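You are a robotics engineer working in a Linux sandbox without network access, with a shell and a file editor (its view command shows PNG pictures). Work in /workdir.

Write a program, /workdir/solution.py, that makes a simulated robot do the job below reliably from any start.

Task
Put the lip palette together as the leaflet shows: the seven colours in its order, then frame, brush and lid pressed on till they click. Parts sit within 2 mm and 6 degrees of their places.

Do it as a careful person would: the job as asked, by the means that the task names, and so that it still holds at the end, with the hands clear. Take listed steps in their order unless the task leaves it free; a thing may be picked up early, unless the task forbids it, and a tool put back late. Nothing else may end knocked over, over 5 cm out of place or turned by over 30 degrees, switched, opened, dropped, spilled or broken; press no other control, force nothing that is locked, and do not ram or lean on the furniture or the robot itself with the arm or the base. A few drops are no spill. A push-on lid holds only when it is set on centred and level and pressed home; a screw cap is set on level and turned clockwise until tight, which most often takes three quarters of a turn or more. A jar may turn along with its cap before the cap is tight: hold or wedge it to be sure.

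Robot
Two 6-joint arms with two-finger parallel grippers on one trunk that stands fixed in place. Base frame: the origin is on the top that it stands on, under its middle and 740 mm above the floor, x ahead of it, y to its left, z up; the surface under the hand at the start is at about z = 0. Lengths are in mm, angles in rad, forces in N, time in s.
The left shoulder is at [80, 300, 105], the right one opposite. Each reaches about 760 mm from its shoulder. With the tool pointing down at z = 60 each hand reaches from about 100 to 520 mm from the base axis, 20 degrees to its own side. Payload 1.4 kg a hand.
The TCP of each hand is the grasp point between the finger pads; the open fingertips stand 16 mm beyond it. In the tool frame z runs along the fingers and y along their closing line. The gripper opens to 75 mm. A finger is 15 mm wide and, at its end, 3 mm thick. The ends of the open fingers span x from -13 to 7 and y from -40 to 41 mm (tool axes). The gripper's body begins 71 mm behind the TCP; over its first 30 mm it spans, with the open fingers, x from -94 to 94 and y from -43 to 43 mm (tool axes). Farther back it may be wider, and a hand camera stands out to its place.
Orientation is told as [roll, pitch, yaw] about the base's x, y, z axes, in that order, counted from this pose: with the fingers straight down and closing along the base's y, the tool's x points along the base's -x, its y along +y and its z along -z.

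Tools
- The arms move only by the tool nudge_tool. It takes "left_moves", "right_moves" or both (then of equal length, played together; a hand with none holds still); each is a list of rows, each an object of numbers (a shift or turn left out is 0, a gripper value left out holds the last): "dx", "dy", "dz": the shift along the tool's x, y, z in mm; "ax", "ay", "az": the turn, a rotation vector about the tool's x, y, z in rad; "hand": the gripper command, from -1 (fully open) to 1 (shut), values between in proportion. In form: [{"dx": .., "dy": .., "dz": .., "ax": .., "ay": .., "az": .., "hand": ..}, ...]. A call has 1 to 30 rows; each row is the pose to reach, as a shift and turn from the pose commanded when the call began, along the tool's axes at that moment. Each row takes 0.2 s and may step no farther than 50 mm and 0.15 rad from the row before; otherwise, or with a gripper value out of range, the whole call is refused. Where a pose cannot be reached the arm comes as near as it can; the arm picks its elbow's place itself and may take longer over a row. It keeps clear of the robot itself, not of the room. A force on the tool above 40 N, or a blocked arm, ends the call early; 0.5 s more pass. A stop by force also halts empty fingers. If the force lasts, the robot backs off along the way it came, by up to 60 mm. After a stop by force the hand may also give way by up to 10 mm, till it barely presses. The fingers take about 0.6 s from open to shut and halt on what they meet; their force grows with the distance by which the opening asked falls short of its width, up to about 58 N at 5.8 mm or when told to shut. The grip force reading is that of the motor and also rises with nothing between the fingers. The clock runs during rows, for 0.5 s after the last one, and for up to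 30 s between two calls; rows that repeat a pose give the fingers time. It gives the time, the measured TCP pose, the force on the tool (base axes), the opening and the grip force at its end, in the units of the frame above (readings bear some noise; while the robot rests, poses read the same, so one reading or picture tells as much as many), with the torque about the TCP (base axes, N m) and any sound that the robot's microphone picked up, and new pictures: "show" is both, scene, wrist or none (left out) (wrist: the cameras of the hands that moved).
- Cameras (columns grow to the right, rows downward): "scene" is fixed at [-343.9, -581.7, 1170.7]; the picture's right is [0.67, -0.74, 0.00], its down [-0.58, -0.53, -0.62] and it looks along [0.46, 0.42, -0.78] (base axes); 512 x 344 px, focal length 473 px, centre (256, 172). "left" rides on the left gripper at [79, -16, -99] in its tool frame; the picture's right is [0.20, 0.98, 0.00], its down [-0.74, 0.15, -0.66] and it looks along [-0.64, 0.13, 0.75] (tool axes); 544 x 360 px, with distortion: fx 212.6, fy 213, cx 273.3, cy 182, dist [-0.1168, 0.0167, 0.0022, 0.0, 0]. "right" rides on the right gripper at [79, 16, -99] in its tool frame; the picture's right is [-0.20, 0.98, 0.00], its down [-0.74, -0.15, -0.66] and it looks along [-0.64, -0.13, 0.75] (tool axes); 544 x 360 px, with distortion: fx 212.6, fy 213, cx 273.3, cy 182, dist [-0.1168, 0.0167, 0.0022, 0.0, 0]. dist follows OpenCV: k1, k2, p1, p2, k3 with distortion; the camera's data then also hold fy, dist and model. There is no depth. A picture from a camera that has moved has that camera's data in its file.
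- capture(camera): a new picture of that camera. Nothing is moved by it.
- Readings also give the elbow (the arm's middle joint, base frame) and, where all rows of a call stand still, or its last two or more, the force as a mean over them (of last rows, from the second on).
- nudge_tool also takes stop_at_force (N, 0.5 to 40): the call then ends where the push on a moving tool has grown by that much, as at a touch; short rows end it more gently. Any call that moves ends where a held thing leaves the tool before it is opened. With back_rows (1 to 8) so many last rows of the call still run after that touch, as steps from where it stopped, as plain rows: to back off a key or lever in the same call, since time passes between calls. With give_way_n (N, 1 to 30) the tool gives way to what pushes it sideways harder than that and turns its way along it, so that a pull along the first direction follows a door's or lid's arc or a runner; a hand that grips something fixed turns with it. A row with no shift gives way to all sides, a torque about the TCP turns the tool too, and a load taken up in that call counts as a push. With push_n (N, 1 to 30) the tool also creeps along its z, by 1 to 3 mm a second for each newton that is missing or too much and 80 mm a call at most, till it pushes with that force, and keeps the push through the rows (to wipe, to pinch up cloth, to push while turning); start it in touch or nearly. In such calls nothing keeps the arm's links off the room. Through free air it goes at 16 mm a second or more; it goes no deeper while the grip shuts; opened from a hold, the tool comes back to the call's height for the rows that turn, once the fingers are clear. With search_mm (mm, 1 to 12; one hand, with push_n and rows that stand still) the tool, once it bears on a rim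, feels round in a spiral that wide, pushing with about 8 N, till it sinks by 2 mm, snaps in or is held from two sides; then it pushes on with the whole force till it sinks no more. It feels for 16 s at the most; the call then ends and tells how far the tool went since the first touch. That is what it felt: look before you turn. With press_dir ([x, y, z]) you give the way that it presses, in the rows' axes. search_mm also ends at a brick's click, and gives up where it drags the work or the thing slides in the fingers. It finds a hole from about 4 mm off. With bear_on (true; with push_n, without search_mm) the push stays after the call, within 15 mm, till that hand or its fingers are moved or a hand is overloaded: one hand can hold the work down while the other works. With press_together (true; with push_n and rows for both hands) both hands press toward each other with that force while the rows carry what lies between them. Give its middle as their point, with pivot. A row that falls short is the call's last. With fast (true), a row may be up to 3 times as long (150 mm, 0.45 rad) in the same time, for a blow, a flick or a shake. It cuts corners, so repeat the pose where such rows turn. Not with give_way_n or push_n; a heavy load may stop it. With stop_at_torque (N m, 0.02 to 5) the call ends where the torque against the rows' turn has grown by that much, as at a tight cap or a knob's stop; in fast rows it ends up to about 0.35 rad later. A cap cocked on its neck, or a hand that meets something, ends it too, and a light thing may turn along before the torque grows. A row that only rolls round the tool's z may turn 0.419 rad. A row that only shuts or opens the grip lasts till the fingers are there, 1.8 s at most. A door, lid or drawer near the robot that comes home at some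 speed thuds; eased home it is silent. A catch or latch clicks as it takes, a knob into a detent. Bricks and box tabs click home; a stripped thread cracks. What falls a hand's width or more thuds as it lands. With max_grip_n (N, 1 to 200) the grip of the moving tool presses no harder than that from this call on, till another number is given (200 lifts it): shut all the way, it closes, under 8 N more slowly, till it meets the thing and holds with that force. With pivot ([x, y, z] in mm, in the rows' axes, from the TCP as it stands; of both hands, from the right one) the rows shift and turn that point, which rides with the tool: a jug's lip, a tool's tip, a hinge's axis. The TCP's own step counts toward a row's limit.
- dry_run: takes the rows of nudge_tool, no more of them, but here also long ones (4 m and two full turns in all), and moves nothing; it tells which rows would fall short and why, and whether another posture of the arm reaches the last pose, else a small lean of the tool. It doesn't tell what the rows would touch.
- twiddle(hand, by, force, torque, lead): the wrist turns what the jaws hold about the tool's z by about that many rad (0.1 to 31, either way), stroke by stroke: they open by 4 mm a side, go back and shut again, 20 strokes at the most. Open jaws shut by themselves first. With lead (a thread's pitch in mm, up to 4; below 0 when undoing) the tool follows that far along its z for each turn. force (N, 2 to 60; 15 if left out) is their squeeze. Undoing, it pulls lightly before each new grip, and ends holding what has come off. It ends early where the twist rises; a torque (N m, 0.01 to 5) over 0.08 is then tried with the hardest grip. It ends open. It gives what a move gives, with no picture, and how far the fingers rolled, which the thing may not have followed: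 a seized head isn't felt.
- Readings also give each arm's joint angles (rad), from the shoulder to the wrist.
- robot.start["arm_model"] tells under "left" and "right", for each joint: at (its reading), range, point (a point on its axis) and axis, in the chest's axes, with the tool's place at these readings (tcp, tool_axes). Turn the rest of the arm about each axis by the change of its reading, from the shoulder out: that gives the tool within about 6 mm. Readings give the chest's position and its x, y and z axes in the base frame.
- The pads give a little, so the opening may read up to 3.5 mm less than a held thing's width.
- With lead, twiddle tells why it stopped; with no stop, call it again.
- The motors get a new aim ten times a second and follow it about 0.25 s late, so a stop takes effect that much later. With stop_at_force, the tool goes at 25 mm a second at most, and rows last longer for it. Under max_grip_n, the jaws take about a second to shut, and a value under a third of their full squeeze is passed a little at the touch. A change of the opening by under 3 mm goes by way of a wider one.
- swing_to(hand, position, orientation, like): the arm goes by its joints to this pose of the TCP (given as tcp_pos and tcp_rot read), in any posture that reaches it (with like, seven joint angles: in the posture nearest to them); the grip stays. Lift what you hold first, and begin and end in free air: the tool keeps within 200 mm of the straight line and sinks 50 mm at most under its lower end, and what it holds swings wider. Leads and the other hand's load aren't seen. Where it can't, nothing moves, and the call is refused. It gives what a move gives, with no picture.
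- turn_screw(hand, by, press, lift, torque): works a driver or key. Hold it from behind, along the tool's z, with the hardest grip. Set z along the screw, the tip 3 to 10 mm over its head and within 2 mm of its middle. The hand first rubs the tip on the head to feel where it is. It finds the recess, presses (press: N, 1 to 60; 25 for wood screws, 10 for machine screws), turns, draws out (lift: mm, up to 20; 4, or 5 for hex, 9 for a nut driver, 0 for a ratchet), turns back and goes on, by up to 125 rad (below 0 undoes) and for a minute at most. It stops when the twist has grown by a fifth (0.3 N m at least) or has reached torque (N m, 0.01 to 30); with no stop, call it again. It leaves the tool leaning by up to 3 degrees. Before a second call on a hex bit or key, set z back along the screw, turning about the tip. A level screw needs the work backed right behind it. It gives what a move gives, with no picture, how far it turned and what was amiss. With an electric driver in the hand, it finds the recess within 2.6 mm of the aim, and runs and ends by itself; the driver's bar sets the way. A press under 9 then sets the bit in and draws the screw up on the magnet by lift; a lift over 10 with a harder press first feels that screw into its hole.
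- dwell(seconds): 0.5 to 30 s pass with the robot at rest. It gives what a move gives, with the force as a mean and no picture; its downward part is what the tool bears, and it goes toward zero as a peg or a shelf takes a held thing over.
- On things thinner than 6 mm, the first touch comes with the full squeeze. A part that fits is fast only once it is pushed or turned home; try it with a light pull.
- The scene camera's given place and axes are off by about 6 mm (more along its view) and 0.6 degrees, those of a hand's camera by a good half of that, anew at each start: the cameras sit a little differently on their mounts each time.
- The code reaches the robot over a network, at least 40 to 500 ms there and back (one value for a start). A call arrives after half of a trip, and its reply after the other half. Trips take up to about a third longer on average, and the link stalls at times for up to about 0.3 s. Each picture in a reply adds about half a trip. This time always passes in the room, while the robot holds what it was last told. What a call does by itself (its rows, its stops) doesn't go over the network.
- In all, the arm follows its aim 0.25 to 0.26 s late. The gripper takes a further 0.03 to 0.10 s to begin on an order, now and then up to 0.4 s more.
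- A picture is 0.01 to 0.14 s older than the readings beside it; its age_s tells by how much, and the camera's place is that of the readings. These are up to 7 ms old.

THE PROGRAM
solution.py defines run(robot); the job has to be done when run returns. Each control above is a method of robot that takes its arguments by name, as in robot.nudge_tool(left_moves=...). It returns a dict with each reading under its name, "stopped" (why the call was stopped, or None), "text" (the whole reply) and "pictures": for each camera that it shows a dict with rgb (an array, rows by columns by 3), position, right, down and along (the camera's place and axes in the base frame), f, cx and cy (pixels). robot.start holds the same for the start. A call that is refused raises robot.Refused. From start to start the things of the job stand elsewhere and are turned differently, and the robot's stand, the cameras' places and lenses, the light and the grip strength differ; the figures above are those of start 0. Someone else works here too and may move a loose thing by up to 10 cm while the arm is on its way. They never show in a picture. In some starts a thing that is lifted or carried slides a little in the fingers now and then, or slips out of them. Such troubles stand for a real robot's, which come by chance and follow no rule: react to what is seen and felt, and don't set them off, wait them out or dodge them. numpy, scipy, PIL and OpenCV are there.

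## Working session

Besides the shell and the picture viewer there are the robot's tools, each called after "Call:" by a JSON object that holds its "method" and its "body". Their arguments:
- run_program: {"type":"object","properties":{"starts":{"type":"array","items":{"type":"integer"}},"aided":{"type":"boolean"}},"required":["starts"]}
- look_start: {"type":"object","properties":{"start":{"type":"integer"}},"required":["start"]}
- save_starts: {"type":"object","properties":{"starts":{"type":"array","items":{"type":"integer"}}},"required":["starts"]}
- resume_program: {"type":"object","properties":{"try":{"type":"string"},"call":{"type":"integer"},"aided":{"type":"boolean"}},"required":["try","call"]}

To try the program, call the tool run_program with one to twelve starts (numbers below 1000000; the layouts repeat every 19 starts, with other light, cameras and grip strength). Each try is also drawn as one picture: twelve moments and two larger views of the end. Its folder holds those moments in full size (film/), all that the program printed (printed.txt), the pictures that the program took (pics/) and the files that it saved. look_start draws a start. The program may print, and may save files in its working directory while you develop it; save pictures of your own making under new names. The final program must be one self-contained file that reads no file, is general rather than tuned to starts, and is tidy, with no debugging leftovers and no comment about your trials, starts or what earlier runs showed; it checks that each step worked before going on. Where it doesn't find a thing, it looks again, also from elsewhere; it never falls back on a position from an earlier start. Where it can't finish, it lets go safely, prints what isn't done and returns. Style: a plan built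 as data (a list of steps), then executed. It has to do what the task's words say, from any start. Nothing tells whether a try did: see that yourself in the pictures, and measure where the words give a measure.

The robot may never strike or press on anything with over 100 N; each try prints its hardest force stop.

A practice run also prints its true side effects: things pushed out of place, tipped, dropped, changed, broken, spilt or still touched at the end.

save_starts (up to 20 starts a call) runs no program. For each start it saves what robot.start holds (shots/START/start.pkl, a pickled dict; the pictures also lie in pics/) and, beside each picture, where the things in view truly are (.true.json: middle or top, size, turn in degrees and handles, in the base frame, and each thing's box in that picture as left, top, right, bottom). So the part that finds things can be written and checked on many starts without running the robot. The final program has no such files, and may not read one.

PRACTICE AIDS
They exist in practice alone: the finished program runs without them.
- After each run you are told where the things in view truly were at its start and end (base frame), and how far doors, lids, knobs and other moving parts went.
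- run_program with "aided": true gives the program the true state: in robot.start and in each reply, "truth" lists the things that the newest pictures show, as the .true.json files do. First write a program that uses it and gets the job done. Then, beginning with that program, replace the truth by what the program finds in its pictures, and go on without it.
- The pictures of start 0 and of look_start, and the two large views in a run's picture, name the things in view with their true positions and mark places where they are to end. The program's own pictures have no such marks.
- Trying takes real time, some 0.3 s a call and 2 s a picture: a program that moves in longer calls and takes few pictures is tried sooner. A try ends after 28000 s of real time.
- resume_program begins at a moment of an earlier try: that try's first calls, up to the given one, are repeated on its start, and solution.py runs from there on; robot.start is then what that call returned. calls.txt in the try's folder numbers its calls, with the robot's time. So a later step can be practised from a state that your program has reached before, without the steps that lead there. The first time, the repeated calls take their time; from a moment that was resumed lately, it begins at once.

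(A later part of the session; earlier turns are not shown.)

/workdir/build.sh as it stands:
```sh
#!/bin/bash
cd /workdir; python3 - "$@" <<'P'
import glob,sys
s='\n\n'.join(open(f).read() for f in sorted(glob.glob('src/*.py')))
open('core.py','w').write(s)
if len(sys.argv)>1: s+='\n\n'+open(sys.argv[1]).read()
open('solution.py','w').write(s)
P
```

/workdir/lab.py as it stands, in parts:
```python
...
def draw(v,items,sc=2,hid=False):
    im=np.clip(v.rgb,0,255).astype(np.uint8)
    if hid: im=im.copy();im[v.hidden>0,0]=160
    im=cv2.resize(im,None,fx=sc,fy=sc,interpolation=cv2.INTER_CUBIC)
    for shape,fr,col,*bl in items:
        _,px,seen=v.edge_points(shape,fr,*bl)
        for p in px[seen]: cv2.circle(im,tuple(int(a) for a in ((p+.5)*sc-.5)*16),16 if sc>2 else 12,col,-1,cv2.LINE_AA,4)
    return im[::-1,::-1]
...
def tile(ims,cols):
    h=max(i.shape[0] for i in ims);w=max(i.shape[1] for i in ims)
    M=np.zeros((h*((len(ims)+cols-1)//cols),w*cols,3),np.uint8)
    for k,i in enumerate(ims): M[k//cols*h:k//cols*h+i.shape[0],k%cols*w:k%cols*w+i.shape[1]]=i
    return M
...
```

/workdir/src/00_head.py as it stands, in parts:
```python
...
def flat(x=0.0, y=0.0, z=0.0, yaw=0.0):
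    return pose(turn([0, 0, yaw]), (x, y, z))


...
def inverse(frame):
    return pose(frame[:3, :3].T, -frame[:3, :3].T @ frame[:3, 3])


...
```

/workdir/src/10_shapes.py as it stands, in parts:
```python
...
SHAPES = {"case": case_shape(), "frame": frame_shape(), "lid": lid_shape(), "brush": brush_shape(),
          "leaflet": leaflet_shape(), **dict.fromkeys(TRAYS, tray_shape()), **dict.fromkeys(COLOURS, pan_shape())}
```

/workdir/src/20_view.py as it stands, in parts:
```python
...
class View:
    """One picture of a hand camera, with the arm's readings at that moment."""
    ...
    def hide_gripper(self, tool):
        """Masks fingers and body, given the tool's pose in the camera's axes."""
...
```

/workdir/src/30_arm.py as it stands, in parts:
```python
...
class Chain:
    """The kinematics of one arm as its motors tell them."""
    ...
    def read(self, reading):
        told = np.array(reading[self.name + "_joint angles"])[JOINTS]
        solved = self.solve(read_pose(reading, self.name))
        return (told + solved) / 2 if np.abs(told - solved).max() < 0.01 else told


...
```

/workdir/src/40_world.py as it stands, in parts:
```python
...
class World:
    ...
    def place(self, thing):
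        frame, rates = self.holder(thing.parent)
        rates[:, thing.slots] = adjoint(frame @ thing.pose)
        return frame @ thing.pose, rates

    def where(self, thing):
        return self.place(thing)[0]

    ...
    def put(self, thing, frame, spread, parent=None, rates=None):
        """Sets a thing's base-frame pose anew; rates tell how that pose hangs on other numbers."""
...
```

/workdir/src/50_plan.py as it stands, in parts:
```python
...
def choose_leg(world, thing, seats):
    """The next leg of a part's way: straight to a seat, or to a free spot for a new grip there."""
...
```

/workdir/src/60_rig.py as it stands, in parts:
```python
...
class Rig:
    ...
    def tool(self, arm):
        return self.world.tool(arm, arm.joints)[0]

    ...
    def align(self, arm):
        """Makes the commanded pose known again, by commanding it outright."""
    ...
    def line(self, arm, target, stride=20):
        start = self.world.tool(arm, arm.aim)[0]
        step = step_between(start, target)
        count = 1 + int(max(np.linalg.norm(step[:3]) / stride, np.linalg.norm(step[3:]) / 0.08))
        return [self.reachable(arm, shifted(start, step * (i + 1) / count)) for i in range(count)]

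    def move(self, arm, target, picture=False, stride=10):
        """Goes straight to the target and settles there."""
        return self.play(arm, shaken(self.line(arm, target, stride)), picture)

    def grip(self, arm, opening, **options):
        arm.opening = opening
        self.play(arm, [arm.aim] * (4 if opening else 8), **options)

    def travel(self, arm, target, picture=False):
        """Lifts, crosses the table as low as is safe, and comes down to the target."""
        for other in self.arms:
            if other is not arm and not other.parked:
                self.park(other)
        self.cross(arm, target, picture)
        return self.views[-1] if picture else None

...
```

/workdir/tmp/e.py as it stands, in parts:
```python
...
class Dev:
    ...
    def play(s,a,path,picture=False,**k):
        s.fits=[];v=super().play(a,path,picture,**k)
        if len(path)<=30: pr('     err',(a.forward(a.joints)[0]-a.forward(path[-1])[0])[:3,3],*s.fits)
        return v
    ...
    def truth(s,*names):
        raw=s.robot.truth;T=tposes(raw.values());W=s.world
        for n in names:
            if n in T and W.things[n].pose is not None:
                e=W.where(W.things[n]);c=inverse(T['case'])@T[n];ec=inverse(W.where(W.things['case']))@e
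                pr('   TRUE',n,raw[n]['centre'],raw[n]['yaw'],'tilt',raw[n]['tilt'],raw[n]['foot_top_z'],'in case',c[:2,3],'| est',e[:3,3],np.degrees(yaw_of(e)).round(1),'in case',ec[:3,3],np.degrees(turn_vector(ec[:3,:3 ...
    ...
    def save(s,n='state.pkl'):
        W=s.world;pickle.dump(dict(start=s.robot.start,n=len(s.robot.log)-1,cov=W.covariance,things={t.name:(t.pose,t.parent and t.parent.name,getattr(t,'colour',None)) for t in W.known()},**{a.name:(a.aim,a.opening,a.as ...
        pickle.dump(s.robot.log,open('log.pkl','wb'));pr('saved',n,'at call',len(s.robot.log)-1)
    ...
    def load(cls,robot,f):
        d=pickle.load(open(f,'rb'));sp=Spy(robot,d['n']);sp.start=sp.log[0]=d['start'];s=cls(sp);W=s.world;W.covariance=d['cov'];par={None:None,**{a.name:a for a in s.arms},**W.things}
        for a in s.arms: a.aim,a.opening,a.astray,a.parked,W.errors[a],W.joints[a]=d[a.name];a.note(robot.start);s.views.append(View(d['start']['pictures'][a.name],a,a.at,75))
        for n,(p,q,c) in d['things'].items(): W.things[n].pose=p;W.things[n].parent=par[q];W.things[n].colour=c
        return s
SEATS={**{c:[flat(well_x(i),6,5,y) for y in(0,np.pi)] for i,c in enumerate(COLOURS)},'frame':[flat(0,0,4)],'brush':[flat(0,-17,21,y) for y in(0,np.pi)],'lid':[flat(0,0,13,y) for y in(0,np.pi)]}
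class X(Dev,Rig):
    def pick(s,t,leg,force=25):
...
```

```bash
cd /workdir && cat src/60_rig.py x1.py x2.py e4.py e5.py lab.py sp.py so.sh u11.py
```

```text
# ---------------------------------------------------------------- moving and looking

# A fading shake of the joints, in senses that hardly move the tool, lets them settle despite friction.
SHAKE = np.array([1, 1, -1.2, 1, 1, 1]) / 1000
PARK = (210, 590, 130, 1.57, 0)


class Trouble(Exception):
    """Something did not go as planned; the step has to look and plan again."""


def require(condition, complaint):
    if not condition:
        raise Trouble(complaint)


def shaken(path):
    sizes = [11] * len(path) + [12, 10, 8, 6, 0]
    return [joints + SHAKE * size * (-1) ** i
            for i, (joints, size) in enumerate(zip(path + path[-1:] * 5, sizes))]


def joint_line(start, end):
    return list(np.linspace(start, end, 2 + int(np.abs(end - start).max() / 0.06))[1:])


def mirrored(arm, x, y, z, yaw, pitch):
    return tool_pose(x, arm.side * y, z, arm.side * yaw, pitch)


class Rig:
    """Moves the arms through the world as it is known, and keeps that knowledge up to date."""

    def __init__(self, robot):
        self.robot = robot
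        self.arms = [Arm(robot.start, name) for name in ("left", "right")]
        self.world = World(self.arms)
        self.views, self.heard = [], ""

    def tool(self, arm):
        return self.world.tool(arm, arm.joints)[0]

    def held(self, arm):
        return next((thing for thing in self.world.known() if thing.parent is arm), None)

    def note(self, arm, reply):
        arm.note(reply)
        self.world.moved(arm, arm.joints)
        self.heard += reply["text"]

    def play(self, arm, path, picture=False, **options):
        """Runs through the joint rows; if asked, gives the View from where they end."""
        if len(path) > 30:
            self.play(arm, path[:30], **options)
            return self.play(arm, path[30:], picture, **options)
        options[arm.name + "_moves"] = arm.rows(path)
        reply = self.robot.nudge_tool(**options, show="wrist" if picture else "none")
        self.note(arm, reply)
        arm.aim = path[-1]
        if reply["stopped"] or "push_n" in options or np.abs(arm.joints - arm.aim).max() > 0.2:
            arm.aim, arm.astray = arm.joints, True
            require(not reply["stopped"], f"the {arm.name} arm was stopped: {reply['stopped']}")
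        return self.watch(arm, reply["pictures"][arm.name]) if picture else None

    def align(self, arm):
        """Makes the commanded pose known again, by commanding it outright."""
        frame = arm.forward(arm.aim)[0]
        angles = Rotation.from_matrix(frame[:3, :3] @ TOOL_DOWN).as_euler("xyz")
        with suppress(self.robot.Refused):
            self.note(arm, self.robot.swing_to(
                hand=arm.name, position=frame[:3, 3].tolist(), orientation=angles.tolist(),
                like=np.insert(arm.aim, 2, 0).tolist()))
            arm.astray = False

    def reachable(self, arm, target):
        """Joint angles for the target, with the tool leaning outward as far as it has to."""
        outward = unit(np.r_[target[:2, 3] - arm.points[0, :2], 0])
        for lean in np.arange(0, 0.5, 0.02):
            leaning = pose(turn(lean * np.cross(outward, (0, 0, 1))) @ target[:3, :3], target[:3, 3])
            joints = self.world.joints_for(arm, leaning)
            if arm.slack(joints) > 0.02:
                return joints
        raise Trouble(f"the {arm.name} arm cannot reach {target[:3, 3].round()}")

    def line(self, arm, target, stride=20):
        start = self.world.tool(arm, arm.aim)[0]
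        step = step_between(start, target)
        count = 1 + int(max(np.linalg.norm(step[:3]) / stride, np.linalg.norm(step[3:]) / 0.08))
        return [self.reachable(arm, shifted(start, step * (i + 1) / count)) for i in range(count)]

    def move(self, arm, target, picture=False, stride=10):
        """Goes straight to the target and settles there."""
        return self.play(arm, shaken(self.line(arm, target, stride)), picture)

    def grip(self, arm, opening, **options):
        arm.opening = opening
        self.play(arm, [arm.aim] * (4 if opening else 8), **options)

    def travel(self, arm, target, picture=False):
        """Lifts, crosses the table as low as is safe, and comes down to the target."""
        for other in self.arms:
            if other is not arm and not other.parked:
                self.park(other)
        self.cross(arm, target, picture)
        return self.views[-1] if picture else None

    def park(self, arm):
        self.cross(arm, mirrored(arm, *PARK))
        arm.parked = True

    def cross(self, arm, target, picture=False):
        thing, start, arm.parked = self.held(arm), self.world.tool(arm, arm.aim)[0], False
        points = hand_points(arm.width if thing else 75)
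        points = np.r_[points, apply(thing.pose, foot_points(thing.shape))] if thing else points

        def lifted(frame, height):
            return flat(z=max(0, height - apply(frame, points)[:, 2].min())) @ frame

        ways = []
        for height, radius in product((30, 42, 60, 90), (None, 320, 250)):
            with suppress(Trouble):
                stops = [self.reachable(arm, lifted(frame, height)) for frame in (start, target)]
                if radius:
                    middle = self.world.tool(arm, np.mean(stops, 0))[0]
                    middle[:2, 3] = arm.points[0, :2] + radius * unit(middle[:2, 3] - arm.points[0, :2])
                    stops.insert(1, self.reachable(arm, lifted(middle, height)))
                path = stops[:1] + sum(map(joint_line, stops, stops[1:]), [])
                frames = np.array([self.world.tool(arm, joints)[0] for joints in path])
                gaps = clearances(self.world, frames, points, (arm,)).min(1)
                ways.append((min(gaps.min(), 9), -len(ways), frames[0], path))
                if gaps.min() >= 9:
                    break
        require(ways, f"the {arm.name} arm has no way to {target[:3, 3].round()}")
        gap, _, raised, path = max(ways)
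        require(gap > -2, f"the {arm.name} arm has no free way to {target[:3, 3].round()}")
        rise = self.line(arm, raised)
        if arm.astray:
            self.play(arm, rise)
            self.align(arm)
            rise = []
        path = rise + path[1:] + joint_line(path[-1], self.reachable(arm, target))
        self.play(arm, path[:-1] + shaken(path[-1:]), picture)

    def watch(self, arm, picture):
        """Takes in a picture: follows every known thing that it shows."""
        view, world = View(picture, arm, arm.joints, arm.width), self.world
        hand = world.tool(arm, arm.joints)
        if not any(earlier.arm is arm for earlier in self.views):
            guess, _, covariance = world.expect(view, hand)
            world.take_in(view, hand, view.locate(finger_shape(arm.camera_side, arm.width), guess, covariance))
        view.hide_gripper(world.expect(view, world.tool(arm, arm.joints))[0])
        view.seen = {thing for thing in world.known() if self.follow(view, thing)}
        self.views = self.views[-30:] + [view]
        return view

    def follow(self, view, thing):
        world = self.world
        guess, _, covariance = world.expect(view, world.place(thing))
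        if np.linalg.norm(guess[:3, 3]) > 260 + thing.shape.half.max():
            return False
        fit = view.locate(thing.shape, guess, covariance, world.blockers(view, thing))
        if fit is None or fit.count < 14 or fit.quality < 0.42 or fit.merit < 3:
            return False
        miss = step_between(guess, fit.pose) + fit.step
        if miss @ np.linalg.solve(covariance + fit.covariance, miss) > 25:
            return False
        world.take_in(view, world.place(thing), fit)
        return True
import pickle,time
np.set_printoptions(precision=1,suppress=True,linewidth=200)
TN={'palette case':'case','palette frame':'frame','lip brush':'brush','clear palette lid':'lid','cover tray':'first tray','refill tray':'second tray','palette leaflet':'leaflet',**{c+' colour pan':c for c in COLOURS}}
def tposes(tr):
    T={TN[t['name']]:flat(*t['centre'][:2],t['centre'][2] if 'brush' in t['name'] else t['foot_top_z'][0],np.radians(t['yaw'])) for t in tr}
    if 'leaflet' in T: T['leaflet']=T['leaflet']@flat(0,-96)
    return T
OUT=open('out.txt','w')
def pr(*a): print(*a,file=OUT,flush=True)
class Spy:
    def __init__(s,r,n=0): s.r=r;s.start=r.start;s.Refused=r.Refused;s.log=[r.start]+[{}]*n;s.truth={};s.take(r.start)
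    def take(s,r):
        for t in r.get('truth',[]): s.truth[TN[t['name']]]=t
    def __getattr__(s,n):
        def f(**k):
            r=getattr(s.r,n)(**k);s.log.append(dict(r,call=(n,k)));s.take(r);return r
        return f
class Dev:
    def note(s,a,r):
        super().note(a,r);n,k=s.robot.log[-1]['call']
        pr(len(s.robot.log)-1,a.name[0],n[:5],'tcp',s.tool(a)[:3,3],'F',a.force,'w',a.width,r['stopped'] or '',*[l for l in r['text'].split('\n') if not l.startswith(('left_','right_','time','chest')) and 'joints allow' not in l and l])
    def play(s,a,path,picture=False,**k):
        s.fits=[];v=super().play(a,path,picture,**k)
        if len(path)<=30: pr('     err',(a.forward(a.joints)[0]-a.forward(path[-1])[0])[:3,3],*s.fits)
        return v
    def watch(s,a,p):
        s.fits=[];v=super().watch(a,p);W=s.world;s.robot.log[-1].update(guess={t.name:W.expect(v,W.place(t))[0] for t in W.known()},toolcam=W.expect(v,W.tool(a,a.joints))[0],seen=[t.name for t in v.seen]);return v
    def follow(s,v,t):
        box=[];o=v.locate
        v.locate=lambda *a,**k:box.append(o(*a,**k)) or box[-1]
        ok=super().follow(v,t);del v.locate
        if box and box[-1] and box[-1].count>=14: s.fits.append('%s%s:%.2f/%d'%('' if ok else '!',t.name[:3],box[-1].quality,box[-1].count))
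        return ok
    def truth(s,*names):
        raw=s.robot.truth;T=tposes(raw.values());W=s.world
        for n in names:
            if n in T and W.things[n].pose is not None:
                e=W.where(W.things[n]);c=inverse(T['case'])@T[n];ec=inverse(W.where(W.things['case']))@e
                pr('   TRUE',n,raw[n]['centre'],raw[n]['yaw'],'tilt',raw[n]['tilt'],raw[n]['foot_top_z'],'in case',c[:2,3],'| est',e[:3,3],np.degrees(yaw_of(e)).round(1),'in case',ec[:3,3],np.degrees(turn_vector(ec[:3,:3]@turn([0,0,-np.round(yaw_of(ec)/np.pi)*np.pi]))))
    def from_truth(s,names=None):
        for n,p in tposes(s.robot.truth.values()).items():
            if names is None or n in names: s.world.put(s.world.things[n],p,[.6,.6,.3 if n!='brush' else 1,.002,.002,.01])
    def save(s,n='state.pkl'):
        W=s.world;pickle.dump(dict(start=s.robot.start,n=len(s.robot.log)-1,cov=W.covariance,things={t.name:(t.pose,t.parent and t.parent.name,getattr(t,'colour',None)) for t in W.known()},**{a.name:(a.aim,a.opening,a.astray,a.parked,W.errors[a],W.joints[a]) for a in s.arms}),open(n,'wb'))
        pickle.dump(s.robot.log,open('log.pkl','wb'));pr('saved',n,'at call',len(s.robot.log)-1)
    @classmethod
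    def load(cls,robot,f):
        d=pickle.load(open(f,'rb'));sp=Spy(robot,d['n']);sp.start=sp.log[0]=d['start'];s=cls(sp);W=s.world;W.covariance=d['cov'];par={None:None,**{a.name:a for a in s.arms},**W.things}
        for a in s.arms: a.aim,a.opening,a.astray,a.parked,W.errors[a],W.joints[a]=d[a.name];a.note(robot.start);s.views.append(View(d['start']['pictures'][a.name],a,a.at,75))
        for n,(p,q,c) in d['things'].items(): W.things[n].pose=p;W.things[n].parent=par[q];W.things[n].colour=c
        return s
SEATS={**{c:[flat(well_x(i),6,5,y) for y in(0,np.pi)] for i,c in enumerate(COLOURS)},'frame':[flat(0,0,4)],'brush':[flat(0,-17,21,y) for y in(0,np.pi)],'lid':[flat(0,0,13,y) for y in(0,np.pi)]}
class X(Dev,Rig):
    def pick(s,t,leg,force=25):
        W=s.world;a,g=leg.arm,leg.grip;up=lambda h:flat(z=h)@W.where(t)@g.tool
        a.opening=75;v=s.travel(a,up(45),True)
        if t not in v.seen: s.from_truth([t.name]);s.move(a,up(45),True)
        a.opening=min(g.width+FINGER_ROOM,75);h=t.shape.height-GRIP_PLACES[t.name][0]+7;v=s.move(a,up(min(h,18)),True)
        if t not in v.seen: s.from_truth([t.name]);s.move(a,up(45));s.move(a,up(h),True)
        s.move(a,up(0),stride=4);s.truth(t.name)
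        s.grip(a,0,max_grip_n=force);W.gripped(t,a)
        s.move(a,flat(z=26)@s.tool(a),True);s.truth(t.name);pr('   in hand',t.pose[:3,3],turn_vector(t.pose[:3,:3]@g.tool[:3,:3])*1e3)
    def pan(s,n):
        W=s.world;t=W.things[n];case=W.things['case'];leg,fin=choose_leg(W,t,SEATS[n]);a=leg.arm;seat=inverse(W.where(case))@leg.goal
        s.pick(t,leg);goal=lambda h:flat(z=h)@W.where(case)@seat@inverse(t.pose)
        s.travel(a,goal(24),True);s.move(a,goal(9),True);s.truth(n)
        s.move(a,goal(-2),stride=3);s.truth(n)
        s.grip(a,40);W.hand_over(t,case,[1,1,2,.05,.05,.04])
        s.move(a,flat(z=26)@s.tool(a),True);s.truth(n)
def run(robot):
    x=X(Spy(robot));W=x.world;case=W.things['case'];x.from_truth();t0=time.time()
    for a in x.arms: x.watch(a,robot.start['pictures'][a.name])
    try:
        for n in COLOURS: x.pan(n)
        x.save('state1.pkl');pr(time.time()-t0)
        n='frame';t=W.things[n];leg,fin=choose_leg(W,t,SEATS[n]);a=leg.arm;seat=SEATS[n][0]
        x.pick(t,leg,40)
        goal=lambda h,y=0:flat(z=h)@W.where(case)@flat(0,y)@seat@inverse(t.pose)
        x.travel(a,goal(40,62),True);x.truth(n,'case');x.move(a,goal(24,62),True);x.truth(n,'case');x.move(a,goal(24),True);x.truth(n);x.move(a,goal(18),True);x.truth(n)
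    finally: x.save()
def run(robot):
    x=X.load(robot,'/workdir/runs/013_start0/state.pkl');W=x.world;case=W.things['case'];a=x.arms[1]
    try:
        n='frame';t=W.things[n];seat=SEATS[n][0]
        goal=lambda h,y=0:flat(z=h)@W.where(case)@flat(0,y)@seat@inverse(t.pose)
        x.move(a,goal(16),True);x.truth(n,'case')
        x.move(a,goal(8),True,stride=3);x.truth(n,'case')
        x.move(a,goal(-1),True,stride=3);x.truth(n,'case')
        for f in (5,10,15,20,25,30):
            x.play(a,[a.aim]*8,True,push_n=f);x.truth(n,'case')
            if 'click' in x.heard: break
        x.grip(a,75);W.hand_over(t,case,[1,1,2,.01,.01,.01]);x.move(a,flat(z=35)@x.tool(a),True);x.truth(n,'case')
        x.save('state1.pkl')
        n='brush';t=W.things[n];leg,fin=choose_leg(W,t,SEATS[n]);a=leg.arm;seat=inverse(W.where(case))@leg.goal
        x.pick(t,leg,40)
        x.travel(a,goal(25),True);x.truth(n,'case');x.move(a,goal(10),True);x.truth(n,'case')
    finally: x.save()
from core import *
import pickle,time
np.set_printoptions(precision=3,suppress=True,linewidth=200)
TN={'palette case':'case','palette frame':'frame','lip brush':'brush','clear palette lid':'lid','cover tray':'first tray','refill tray':'second tray','palette leaflet':'leaflet',**{c+' colour pan':c for c in COLOURS}}
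TRUTH=pickle.load(open('/workdir/tmp/truth.pkl','rb'))
def truth(run):
    o={}
    for n,(c,y,z) in TRUTH[run].items():
        n=TN[n]; zz=z[0]
        if n=='brush': zz=19
        o[n]=flat(c[0],c[1],zz,np.radians(y))
    return o
def load(run):
    L=pickle.load(open(run+'/log.pkl','rb'))
    arms={h:Chain(L[0],h) for h in('left','right')}
    V=[]
    for i,r in enumerate(L):
        for h,p in r.get('pictures',{}).items():
            if h!='scene':
                v=View(p,arms[h],arms[h].read(r),r[h+'_width']);v.i=i;V.append(v)
    return L,arms,V
def draw(v,items,sc=2,hid=False):
    im=np.clip(v.rgb,0,255).astype(np.uint8)
    if hid: im=im.copy();im[v.hidden>0,0]=160
    im=cv2.resize(im,None,fx=sc,fy=sc,interpolation=cv2.INTER_CUBIC)
    for shape,fr,col,*bl in items:
        _,px,seen=v.edge_points(shape,fr,*bl)
        for p in px[seen]: cv2.circle(im,tuple(int(a) for a in ((p+.5)*sc-.5)*16),16 if sc>2 else 12,col,-1,cv2.LINE_AA,4)
    return im[::-1,::-1]
def save(n,im): cv2.imwrite(n,np.ascontiguousarray(im[...,::-1]))
def tile(ims,cols):
    h=max(i.shape[0] for i in ims);w=max(i.shape[1] for i in ims)
    M=np.zeros((h*((len(ims)+cols-1)//cols),w*cols,3),np.uint8)
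    for k,i in enumerate(ims): M[k//cols*h:k//cols*h+i.shape[0],k%cols*w:k%cols*w+i.shape[1]]=i
    return M
def prep(W,v):
    a=v.arm;W.moved(a,v.joints);pl=W.tool(a,v.joints)
    if v.i==0:
        g,r,c=W.expect(v,pl);f=v.locate(finger_shape(a.camera_side,v.width),g,c+np.eye(6)*1e-8);W.take_in(v,pl,f)
    v.hide_gripper(W.expect(v,W.tool(a,v.joints))[0])
def calibrated(run,verbose=False,names=None):
    L,arms,V=load(run);W=World(list(arms.values()));tr=truth(run)
    for n,t in W.things.items():
        if n in tr: W.put(t,tr[n],[.4,.4,.3 if n!='brush' else 1.5,.002,.002,.006])
    for v in V:
        if v.width<70: continue
        prep(W,v);v.fits={};out=[]
        for n in names or ('case','frame')+TRAYS+COLOURS+('lid','brush'):
            t=W.things[n];g,r,c=W.expect(v,W.place(t))
            if np.linalg.norm(g[:3,3])>(420 if n not in COLOURS else 330): continue
            f=v.locate(t.shape,g,c,W.blockers(v,t))
            if f is None or f.count<14: continue
            e=step_between(g,f.pose)+f.step;m=e@np.linalg.solve(c+f.covariance,e)
            ok=f.quality>.4 and m<25 and f.merit>3
            out.append('%s q%.2f n%d m%.0f%s'%(n[:6],f.quality,f.count,m,'' if ok else ' X'))
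            if ok: W.take_in(v,W.place(t),f);v.fits[n]=f
        v.cam=W.camera(v.arm,v.joints)[0]
        if verbose: print(v.i,v.arm.name,'|'.join(out))
    return W,[v for v in V if v.width>70],tr
# sp.py run calls [scale] [overlay names] [cols]
from lab import *
import sys,glob
run=glob.glob('runs/%s*'%sys.argv[1])[0];L=pickle.load(open(run+'/log.pkl','rb'));sc=float(sys.argv[3]) if len(sys.argv)>3 else 1.4
names=sys.argv[4].split(',') if len(sys.argv)>4 else []
arms={h:Chain(L[0],h) for h in('left','right')};ims=[]
for i in eval(sys.argv[2]):
    r=L[i]
    for h,p in r.get('pictures',{}).items():
        if h=='scene': continue
        v=View(p,arms[h],arms[h].read(r),r[h+'_width'])
        if 'toolcam' in r: v.hide_gripper(r['toolcam'])
        G=r.get('guess',{});it=[(SHAPES[n],G[n],(0,255,255) if n in r['seen'] else (255,255,0),[(G[m],lo,hi) for m in G if m!=n for lo,hi in SHAPES[m].solids]) for n in G if n in names or 'all' in names]
        im=np.ascontiguousarray(draw(v,it,sc));cv2.putText(im,str(i),(4,14),0,.5,(255,255,0));ims.append(im)
save('tmp/a.png',tile(ims,int(sys.argv[5]) if len(sys.argv)>5 else 2))
#!/bin/bash
sed 's/None \[\] {}//; s/   TRUE//' $(ls -d runs/* | tail -1)/out.txt | cut -c1-${1:-190}
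from lab import *
import glob
ims=[]
for f in sorted(glob.glob('tmp/cal_00[67]*.pkl'))[:11]:
    W,V,tr=pickle.load(open(f,'rb'));best=[]
    F=tr['leaflet']@pose(turn([np.radians(63),0,0]),(0,-96,0))
    u,w=np.meshgrid(np.arange(-240,240,1.),np.arange(320,-20,-1.));P=np.stack([u,w,0*u],-1)
    for v in V:
        C=apply(inverse(v.cam)@F,P);px=v.project(C);ok=v.shows(px)&(C[...,2]>50)
        best.append((ok.mean()+ok[180:,340:].mean(),v.i,px,ok,v))
    _,i,px,ok,v=max(best,key=lambda b:b[0])
    im=sample(v.rgb.astype(np.float32),px)*ok[...,None];im=np.clip(im*1.3,0,255).astype(np.uint8)
    for x in(-210,210): cv2.line(im,(x+240,0),(x+240,340),(0,255,255))
    for y in(0,297): cv2.line(im,(0,320-y),(480,320-y),(0,255,255))
    cv2.putText(im,f[8:-4]+' %d'%i,(3,12),0,.4,(255,255,0));ims.append(im)
save('tmp/a.png',tile(ims[:9],3))
```

```bash
cd /workdir && ls runs runs/014_start0 && ./so.sh 220 | tail -40; cat runs/014_start0/calls.txt | tail -12
```

```text
runs:
002_start1
003_start0
004_start0
005_start0
006_start4
006_start9
007_start0
007_start1
007_start12
007_start13
007_start16
007_start17
007_start3
007_start6
007_start7
008_start0
009_start0
010_start0
011_start0
012_start0
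013_start0
014_start0

runs/014_start0:
calls.txt
film
film.png
log.pkl
out.txt
pics
printed.txt
solution.py
state.pkl
93 r nudge tcp [213.6 -74.7  37.2] F [1.1 2.3 1.3] w 56.8 
     err [ 0.1 -0.4 -0.9] cas:0.54/24 fra:0.65/163 lea:0.46/27
 frame [209.0, -54.0, 30.0] -76.0 tilt 1 [19.0, 40.0] in case [0. 0.] | est [209.4 -57.   18.8] -76.2 in case [ 3.3 -0.2 18.9] [-0.3 -0.3 -0.2]
 case [209.0, -54.0, 5.0] -76.0 tilt 0 [0.0, 9.0] in case [0. 0.] | est [208.7 -53.8  -0.1] -76.0 in case [0. 0. 0.] [0. 0. 0.]
94 r nudge tcp [213.2 -74.7  28.8] F [0.2 1.7 0. ] w 56.8 
     err [-0.3 -0.4 -1.3] !cas:0.43/30 fra:0.68/155 lea:0.48/25
 frame [209.0, -52.0, 22.0] -76.0 tilt 1 [11.0, 32.0] in case [-1.9  0.5] | est [208.5 -54.1  10.8] -76.1 in case [ 0.3 -0.3 10.9] [-0.2 -0.2 -0.1]
 case [209.0, -54.0, 5.0] -76.0 tilt 0 [0.0, 9.0] in case [0. 0.] | est [208.7 -53.8  -0.1] -76.0 in case [0. 0. 0.] [0. 0. 0.]
95 r nudge tcp [212.7 -76.4  22.8] F [-1.  -3.9  0.9] w 56.8 
     err [-0.8 -2.2  1.8] cas:0.51/34 fra:0.71/111 !lea:0.43/25 !gol:0.41/20 !ora:0.27/23 !pur:0.30/27 !bro:0.49/27
 frame [209.0, -53.0, 16.0] -76.0 tilt 1 [5.0, 27.0] in case [-1.   0.2] | est [206.6 -57.6   3.5] -76.0 in case [ 3.2 -3.   3.5] [-0.2 -0.5  0. ]
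 case [209.0, -54.0, 5.0] -76.0 tilt 0 [0.0, 9.0] in case [0. 0.] | est [208.7 -53.7  -0. ] -76.0 in case [0. 0. 0.] [0. 0. 0.]
96 r nudge tcp [211.4 -78.   21. ] F [0.2 0.3 5.2] w 56.8  heard: snap
     err [-0.7 -2.1  1.2] cas:0.51/40 fra:0.71/108 !lea:0.42/25 !gol:0.32/20 !ora:0.29/23 !pin:0.40/18 !red:0.23/22 !pur:0.42/29 bro:0.53/27
 frame [209.0, -54.0, 16.0] -76.0 tilt 1 [5.0, 26.0] in case [0. 0.] | est [206.6 -57.9   2.4] -76.2 in case [ 3.5 -3.1  2.4] [-0.2 -0.5 -0.2]
 case [209.0, -54.0, 5.0] -76.0 tilt 1 [0.0, 10.0] in case [0. 0.] | est [208.7 -53.7  -0.1] -76.0 in case [0. 0. 0.] [0. 0. 0.]
97 r nudge tcp [211.2 -78.3  20.2] F [1.  0.3 9.8] w 56.8 
     err [-0.1  0.  -0.2] cas:0.51/38 fra:0.71/108 !lea:0.42/25 !gol:0.19/21 !ora:0.23/28 !pin:0.43/22 !red:0.24/22 !pur:0.40/30 bro:0.53/28
 frame [209.0, -54.0, 16.0] -76.0 tilt 1 [5.0, 26.0] in case [0. 0.] | est [206.6 -57.8   2.1] -76.2 in case [ 3.5 -3.   2.2] [-0.2 -0.5 -0.2]
 case [209.0, -54.0, 5.0] -76.0 tilt 1 [0.0, 10.0] in case [0. 0.] | est [208.7 -53.7  -0.1] -76.0 in case [0. 0. 0.] [0. 0. 0.]
98 r nudge tcp [211.  -78.2  19.6] F [ 0.5  1.5 15. ] w 56.8 
     err [-0.2  0.1 -0.5] cas:0.51/40 fra:0.71/108 !lea:0.38/25 !gol:0.18/21 !ora:0.33/46 !pin:0.42/28 !red:0.23/22 !pur:0.40/30 bro:0.54/28
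 frame [209.0, -54.0, 16.0] -76.0 tilt 1 [5.0, 26.0] in case [0. 0.] | est [206.5 -57.7   1.6] -76.2 in case [ 3.4 -3.1  1.7] [-0.2 -0.5 -0.2]
 case [209.0, -54.0, 5.0] -76.0 tilt 1 [0.0, 10.0] in case [0. 0.] | est [208.7 -53.7  -0.1] -76.0 in case [0. 0. 0.] [0. 0. 0.]
99 r nudge tcp [211.4 -78.2  19.2] F [-0.9  0.2 19.4] w 56.8 
     err [ 0.3 -0.  -0.5] cas:0.44/64 fra:0.70/109 !lea:0.38/25 !gol:0.14/21 !ora:0.33/46 pin:0.45/28 !red:0.31/22 !pur:0.42/30 bro:0.51/29
 frame [209.0, -54.0, 16.0] -76.0 tilt 1 [5.0, 26.0] in case [0. 0.] | est [207.1 -57.7   0.8] -76.3 in case [ 3.4 -2.5  0.9] [-0.1 -0.5 -0.3]
 case [209.0, -54.0, 5.0] -76.0 tilt 1 [0.0, 10.0] in case [0. 0.] | est [208.7 -53.7  -0.1] -76.0 in case [0. 0. 0.] [0. 0. 0.]
100 r nudge tcp [211.5 -78.   17.7] F [ 0.8  0.5 24.2] w 57.2 
     err [-0.2  0.2 -1.2] !cas:0.30/133 fra:0.66/104 !lea:0.38/25 !gol:0.49/37 !ora:0.35/46 pin:0.43/28 !red:0.29/23 !pur:0.37/33 bro:0.46/45
 frame [209.0, -54.0, 15.0] -76.0 tilt 0 [5.0, 25.0] in case [0. 0.] | est [207.2 -57.4  -0.2] -76.3 in case [ 3.2 -2.3 -0.2] [ 0.  -0.4 -0.3]
 case [209.0, -54.0, 5.0] -76.0 tilt 0 [0.0, 9.0] in case [0. 0.] | est [208.7 -53.7  -0.1] -76.0 in case [0. 0. 0.] [0. 0. 0.]
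101 r nudge tcp [211.1 -78.9  15.8] F [-1.  -1.3 29.5] w 57.2 
     err [-0.6 -1.  -2. ] !cas:0.24/156 fra:0.65/90 !lea:0.01/24 gol:0.65/32 ora:0.47/46 !pin:0.21/29 !red:0.37/16 pur:0.44/31 bro:0.44/45
 frame [209.0, -54.0, 15.0] -76.0 tilt 0 [5.0, 25.0] in case [0. 0.] | est [206.2 -58.5  -2.3] -76.2 in case [ 4.1 -3.5 -2.2] [-0.1 -0.8 -0.2]
 case [209.0, -54.0, 5.0] -76.0 tilt 0 [0.0, 9.0] in case [0. 0.] | est [208.7 -53.7  -0.1] -76.0 in case [0. 0. 0.] [0. 0. 0.]
102 r nudge tcp [212.6 -80.1  15.7] F [-0.5 -0.2  0.7] w 69.9 stopped in row 1 (right hand): the force on the tool passed its limit at 40 N (the readings are from after the stop); the commanded pose is now the measured o
saved state.pkl at call 102
91 316.0 s nudge_tool
92 318.6 s nudge_tool
93 321.0 s nudge_tool
94 324.0 s nudge_tool
95 327.4 s nudge_tool
96 330.7 s nudge_tool
97 333.9 s nudge_tool
98 337.2 s nudge_tool
99 340.4 s nudge_tool
100 344.0 s nudge_tool
101 347.3 s nudge_tool
102 349.2 s nudge_tool
```

View /workdir/start0/pics/000_scene.png

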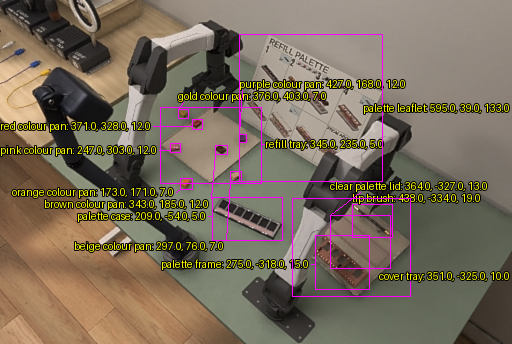

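```bash
cd /workdir && sed -i "s/'frame':\[flat(0,0,4)\]/'frame':[flat(0,0,5)]/; s/flat(0,-17,21,y)/flat(0,-17,22,y)/; s/flat(0,0,13,y)/flat(0,0,14,y)/" x2.py && cat > e6.py <<'E'
def run(robot):
    x=X.load(robot,'/workdir/runs/013_start0/state.pkl');W=x.world;case=W.things['case'];a=x.arms[1]
    try:
        n='frame';t=W.things[n];seat=SEATS[n][0]
        goal=lambda h,y=0:flat(z=h)@W.where(case)@flat(0,y)@seat@inverse(t.pose)
        x.move(a,goal(14),stride=3);x.truth(n,'case')
        x.move(a,goal(0),stride=3);x.truth(n,'case')
        for f in (3,6,10,15):
            x.play(a,[a.aim]*6,push_n=f);x.truth(n,'case')
            if 'snap' in x.heard: break
        x.grip(a,73);W.put(t,W.where(case)@seat,[.2,.2,.2,.001,.001,.001],case,W.place(case)[1]);x.truth(n,'case')
        x.play(a,x.line(a,flat(z=20)@x.tool(a)));x.align(a);x.move(a,flat(z=25)@x.tool(a),True);x.truth(n,'case')
        x.save('state1.pkl')
        n='brush';t=W.things[n];leg,fin=choose_leg(W,t,SEATS[n]);a=leg.arm;seat=inverse(W.where(case))@leg.goal
        x.pick(t,leg,40)
        x.travel(a,goal(25),True);x.truth(n,'case');x.move(a,goal(10),True);x.truth(n,'case')
    finally: x.save()
E
cat x1.py x2.py e6.py > tmp/e.py; ./build.sh tmp/e.py
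```

```text
(no output)
```

Call:
{"method": "resume_program", "body": {"try": "013_start0", "call": 92, "aided": true}}

```text
start 0: the program ran to its end; ended at 363 s after 14 calls; force stops 0; side effects: pa brush is still touched; picture: runs/015_start0/film.png
truly, at the start (base frame, mm): palette case middle [209.0, -54.0, 5.0], turned -76.0 degrees; beige colour pan middle [297.0, 76.0, 7.0], turned -106.0 degrees; gold colour pan middle [376.0, 403.0, 7.0], turned -178.0 degrees; orange colour pan middle [173.0, 171.0, 7.0], turned 100.0 degrees; pink colour pan middle [247.0, 303.0, 12.0], turned -124.0 degrees; red colour pan middle [371.0, 328.0, 12.0], turned 93.0 degrees; purple colour pan middle [427.0, 168.0, 12.0], turned 134.0 degrees; brown colour pan middle [343.0, 185.0, 12.0], turned -1.0 degrees; palette frame middle [275.0, -318.0, 15.0], turned -96.0 degrees; lip brush middle [438.0, -334.0, 19.0], turned -96.0 degrees; clear palette lid middle [364.0, -327.0, 13.0], turned -96.0 degrees; cover tray middle [351.0, -325.0, 10.0], turned -96.0 degrees; refill tray middle [345.0, 235.0, 5.0], turned -90.0 degrees; palette leaflet middle [595.0, 39.0, 133.0], turned -89.0 degrees
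truly, at the end (base frame, mm): palette case middle [209.0, -54.0, 5.0], turned -76.0 degrees; beige colour pan middle [196.0, 26.0, 12.0], turned -76.0 degrees; orange colour pan middle [209.0, -26.0, 12.0], turned 104.0 degrees; pink colour pan middle [215.0, -53.0, 12.0], turned 104.0 degrees; red colour pan middle [222.0, -79.0, 12.0], turned -76.0 degrees; purple colour pan middle [228.0, -105.0, 12.0], turned 104.0 degrees; brown colour pan middle [235.0, -131.0, 12.0], turned -76.0 degrees; palette frame middle [209.0, -54.0, 15.0], turned -76.0 degrees; lip brush middle [195.0, -64.0, 28.0], turned -76.0 degrees; clear palette lid middle [364.0, -327.0, 13.0], turned -96.0 degrees; cover tray middle [351.0, -325.0, 10.0], turned -96.0 degrees; refill tray middle [345.0, 235.0, 5.0], turned -90.0 degrees; palette leaflet middle [595.0, 39.0, 133.0], turned -89.0 degrees
```

```bash
cd /workdir && ./so.sh 220; python3 sp.py 015 "[100,101,102,104,105,106]" 1.3 none 2
```

```text
93 r nudge tcp [213.1 -74.7  35.8] F [0.6 0.5 0.5] w 56.8 
     err [-0.4 -0.3 -1.3]
 frame [209.0, -55.0, 28.0] -76.0 tilt 1 [18.0, 39.0] in case [ 1.  -0.2] | est [208.4 -54.1  17.6] -76.2 in case [ 0.2 -0.5 17.7] [-0.1 -0.  -0.2]
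 case [209.0, -54.0, 5.0] -76.0 tilt 0 [0.0, 9.0] in case [0. 0.] | est [208.7 -53.8  -0.1] -76.0 in case [0. 0. 0.] [0. 0. 0.]
94 r nudge tcp [212.7 -74.4  23.8] F [-0.6 -0.1  0.6] w 56.8 
     err [-0.8 -0.1  0.7]
 frame [209.0, -54.0, 17.0] -76.0 tilt 1 [6.0, 27.0] in case [0. 0.] | est [207.9 -53.8   5.6] -75.9 in case [-0.2 -0.8  5.7] [-0.2  0.   0.1]
 case [209.0, -54.0, 5.0] -76.0 tilt 0 [0.0, 9.0] in case [0. 0.] | est [208.7 -53.8  -0.1] -76.0 in case [0. 0. 0.] [0. 0. 0.]
95 r nudge tcp [212.5 -73.9  22.5] F [1.6 0.9 4. ] w 56.8  heard: snap
     err [-1.   0.4 -0.6]
 frame [209.0, -54.0, 15.0] -76.0 tilt 1 [5.0, 26.0] in case [0. 0.] | est [207.7 -53.4   4.3] -75.9 in case [-0.6 -0.9  4.4] [-0.3  0.1  0. ]
 case [209.0, -54.0, 5.0] -76.0 tilt 1 [0.0, 10.0] in case [0. 0.] | est [208.7 -53.8  -0.1] -76.0 in case [0. 0. 0.] [0. 0. 0.]
96 r nudge tcp [213.7 -73.5  22.3] F [0.6 0.8 1.2] w 73.0 
     err [ 1.2  0.5 -0.1]
 frame [209.0, -54.0, 15.0] -76.0 tilt 0 [5.0, 25.0] in case [0. 0.] | est [208.8 -53.8   4.9] -76.0 in case [0. 0. 5.] [-0.  0. -0.]
 case [209.0, -54.0, 5.0] -76.0 tilt 0 [0.0, 9.0] in case [0. 0.] | est [208.7 -53.8  -0.1] -76.0 in case [0. 0. 0.] [0. 0. 0.]
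97 r nudge tcp [213.9 -72.6  36.6] F [ 2.6  2.3 -0.5] w 73.0 
     err [ 0.1  1.1 -5.9]
98 r swing tcp [213.6 -73.9  39.8] F [-0.1  0.8 -0.9] w 73.0 
99 r nudge tcp [213.5 -74.5  65.1] F [-0.2 -0.9  0.1] w 73.0 
     err [-0.1 -0.6  0.2] cas:0.49/45 !fra:0.47/171 lea:0.51/29 !bei:0.40/21 !gol:0.38/20 !ora:0.42/20 red:0.52/27 pur:0.56/26 bro:0.69/16
 frame [209.0, -54.0, 15.0] -76.0 tilt 0 [5.0, 25.0] in case [0. 0.] | est [208.8 -53.8   5. ] -76.0 in case [ 0. -0.  5.] [-0.  0. -0.]
 case [209.0, -54.0, 5.0] -76.0 tilt 0 [0.0, 9.0] in case [0. 0.] | est [208.8 -53.7  -0. ] -76.0 in case [0. 0. 0.] [0. 0. 0.]
saved state1.pkl at call 99
100 r nudge tcp [ 436.3 -333.8   76. ] F [-0.8  0.7 -0.3] w 73.0 
     err [-1.1  0.1 -1. ] lid:0.56/43 bru:0.75/60 fir:0.56/38
101 r nudge tcp [ 438.  -332.6   46.8] F [-0.8 -0.3 -0.5] w 23.3 
     err [0.5 0.2 0.5] lid:0.68/43 bru:0.69/60 fir:0.57/28
102 r nudge tcp [ 436.8 -332.4   32. ] F [ 0.6 -0.4 -0.2] w 23.3 
     err [-0.6  0.4 -0.4]
 brush [438.0, -334.0, 19.0] -96.0 tilt 11 [14.0, 24.0] in case [327.1 154.5] | est [ 437.3 -333.6   19.9] -95.8 in case [326.8 153.9  20.6] [  0.1  -0.1 -19.9]
103 r nudge tcp [ 436.9 -333.1   32.6] F [-0.4 -0.2  0. ] w 6.6 
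     err [-0.5 -0.3  0.2]
104 r nudge tcp [ 436.1 -332.7   58.2] F [-0.6  0.6  0.4] w 6.6 
     err [-0.8  0.4 -0.5] lid:0.68/51 bru:0.78/35 fir:0.58/32
 brush [436.0, -333.0, 45.0] -96.0 tilt 11 [40.0, 50.0] in case [325.6 152.8] | est [ 435.8 -332.8   45.8] -95.9 in case [325.6 152.5  46.6] [ -0.5  -0.6 -20. ]
   in hand [ 0.2  0.1 12.1] [0.1 8.8 0.7]
105 r nudge tcp [192.  -58.4  59.4] F [-0.4 -2.1 -1.3] w 6.6 
     err [-0.5 -0.8  0.2] cas:0.53/20 fra:0.45/85 bru:0.69/35 !lea:0.38/25 ora:0.54/19 !pin:0.22/29 !red:0.24/25 !pur:0.23/17
 brush [195.0, -61.0, 47.0] -76.0 tilt 11 [42.0, 53.0] in case [  3.4 -15.3] | est [190.6 -56.   52.1] -76.8 in case [ -2.3 -18.3  52.1] [ 0.2  0.5 -0.8]
 case [209.0, -54.0, 5.0] -76.0 tilt 0 [0.0, 9.0] in case [0. 0.] | est [208.8 -53.8  -0. ] -76.0 in case [0. 0. 0.] [0. 0. 0.]
106 r nudge tcp [191.4 -58.8  43.7] F [0.9 1.  0.4] w 6.6 
     err [-1.3 -0.9  0.2] fra:0.54/87 bru:0.63/34 !lea:0.37/22 ora:0.49/16 !pin:0.26/15 !red:0.39/32 pur:0.43/24 bro:0.51/32
 brush [195.0, -64.0, 28.0] -76.0 tilt 11 [23.0, 32.0] in case [  6.3 -16. ] | est [190.7 -58.7  33.3] -75.8 in case [  0.3 -18.8  33.3] [-0.1 -0.6  0.2]
 case [209.0, -54.0, 5.0] -76.0 tilt 0 [0.0, 9.0] in case [0. 0.] | est [208.9 -53.8  -0. ] -75.9 in case [0. 0. 0.] [0. 0. 0.]
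saved state.pkl at call 106
```

View /workdir/tmp/a.png

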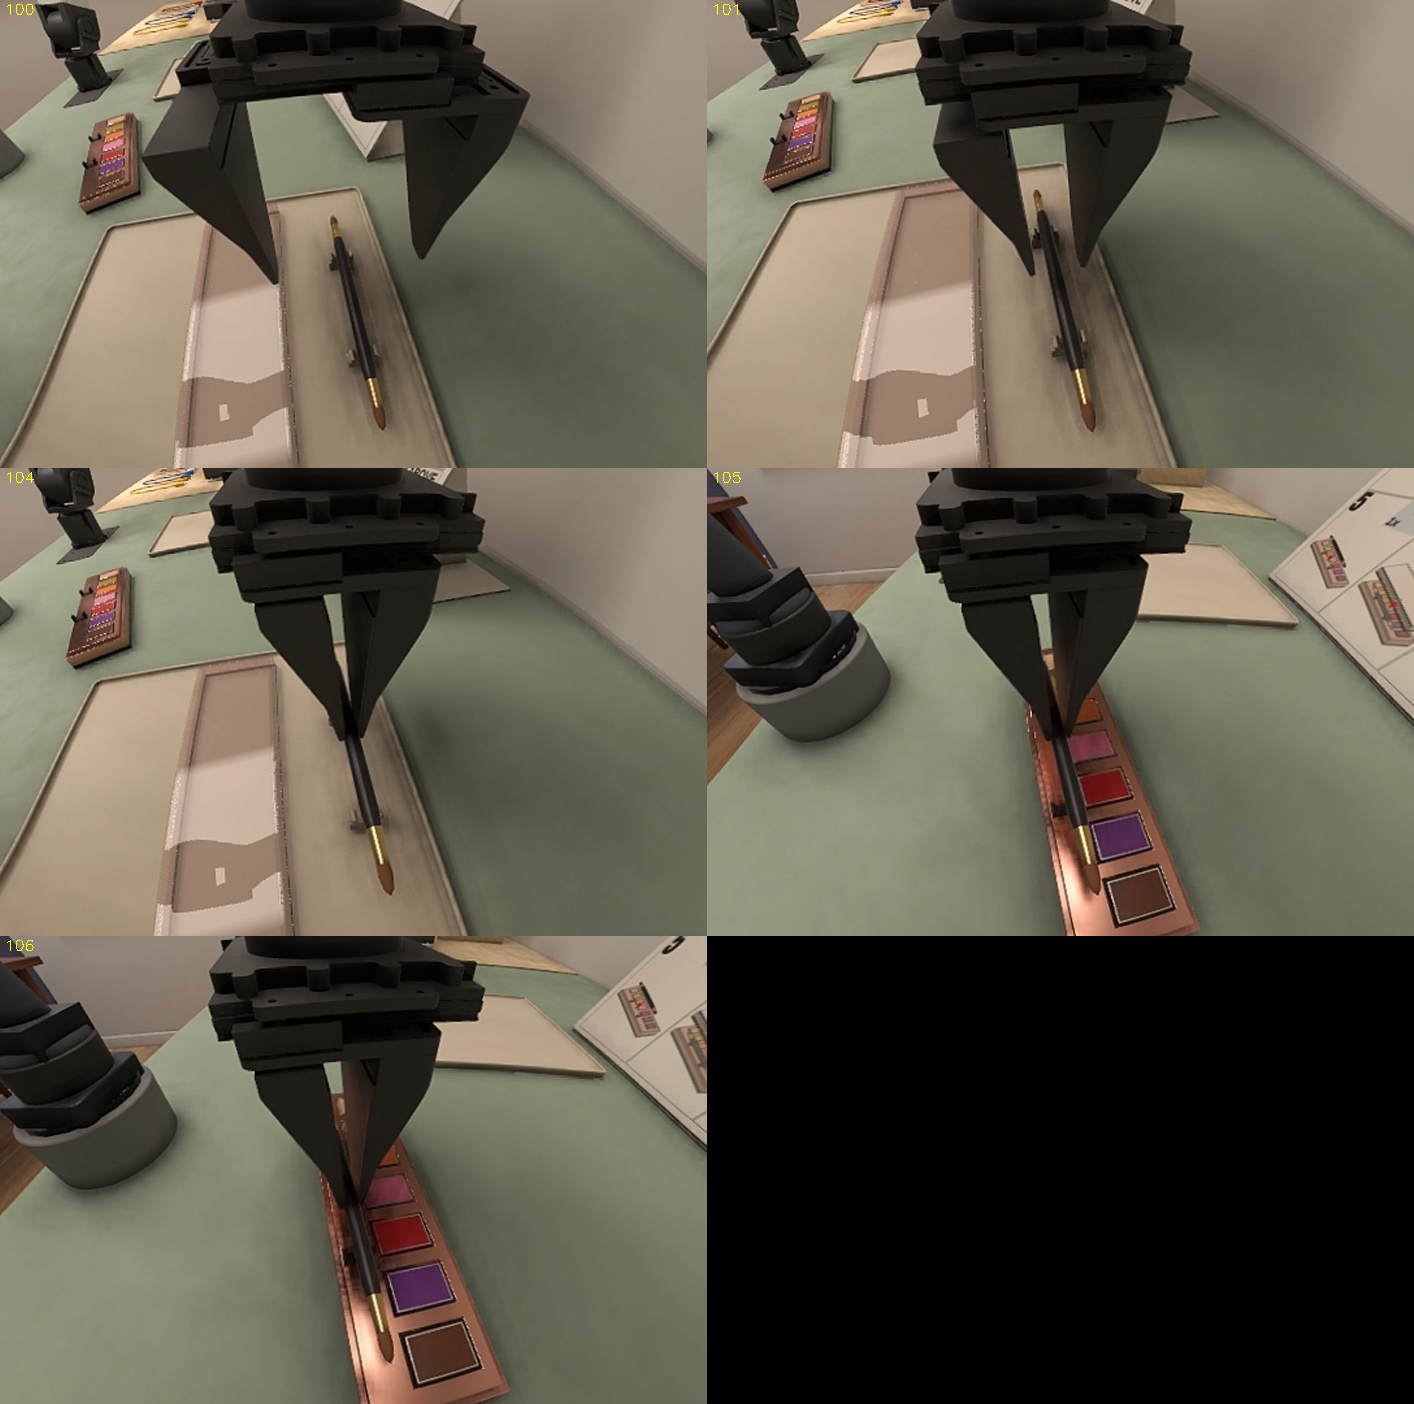

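```bash
cd /workdir && cat > crop.py <<'E'
# crop.py run "calls" names scale x0,y0,x1,y1 (in upright picture px) cols
from lab import *
import sys,glob
run=glob.glob('runs/%s*'%sys.argv[1])[0];L=pickle.load(open(run+'/log.pkl','rb'));sc=float(sys.argv[4])
names=sys.argv[3].split(',');x0,y0,x1,y1=[int(float(a)*sc) for a in sys.argv[5].split(',')]
arms={h:Chain(L[0],h) for h in('left','right')};ims=[]
for i in eval(sys.argv[2]):
    r=L[i]
    for h,p in r.get('pictures',{}).items():
        if h=='scene': continue
        v=View(p,arms[h],arms[h].read(r),r[h+'_width'])
        if 'toolcam' in r: v.hide_gripper(r['toolcam'])
        G=r.get('guess',{});it=[(SHAPES[n],G[n],(0,255,255) if n in r['seen'] else (255,255,0),[(G[m],lo,hi) for m in G if m!=n for lo,hi in SHAPES[m].solids]) for n in G if n in names or 'all' in names]
        im=np.ascontiguousarray(draw(v,it,sc)[y0:y1,x0:x1]);cv2.putText(im,str(i),(4,14),0,.5,(255,255,0));ims.append(im)
save('tmp/a.png',tile(ims,int(sys.argv[6]) if len(sys.argv)>6 else 3))
E
python3 crop.py 015 "[99,105,106]" frame,case,brush 3.2 205,110,405,360 3
```

```text
(no output)
```

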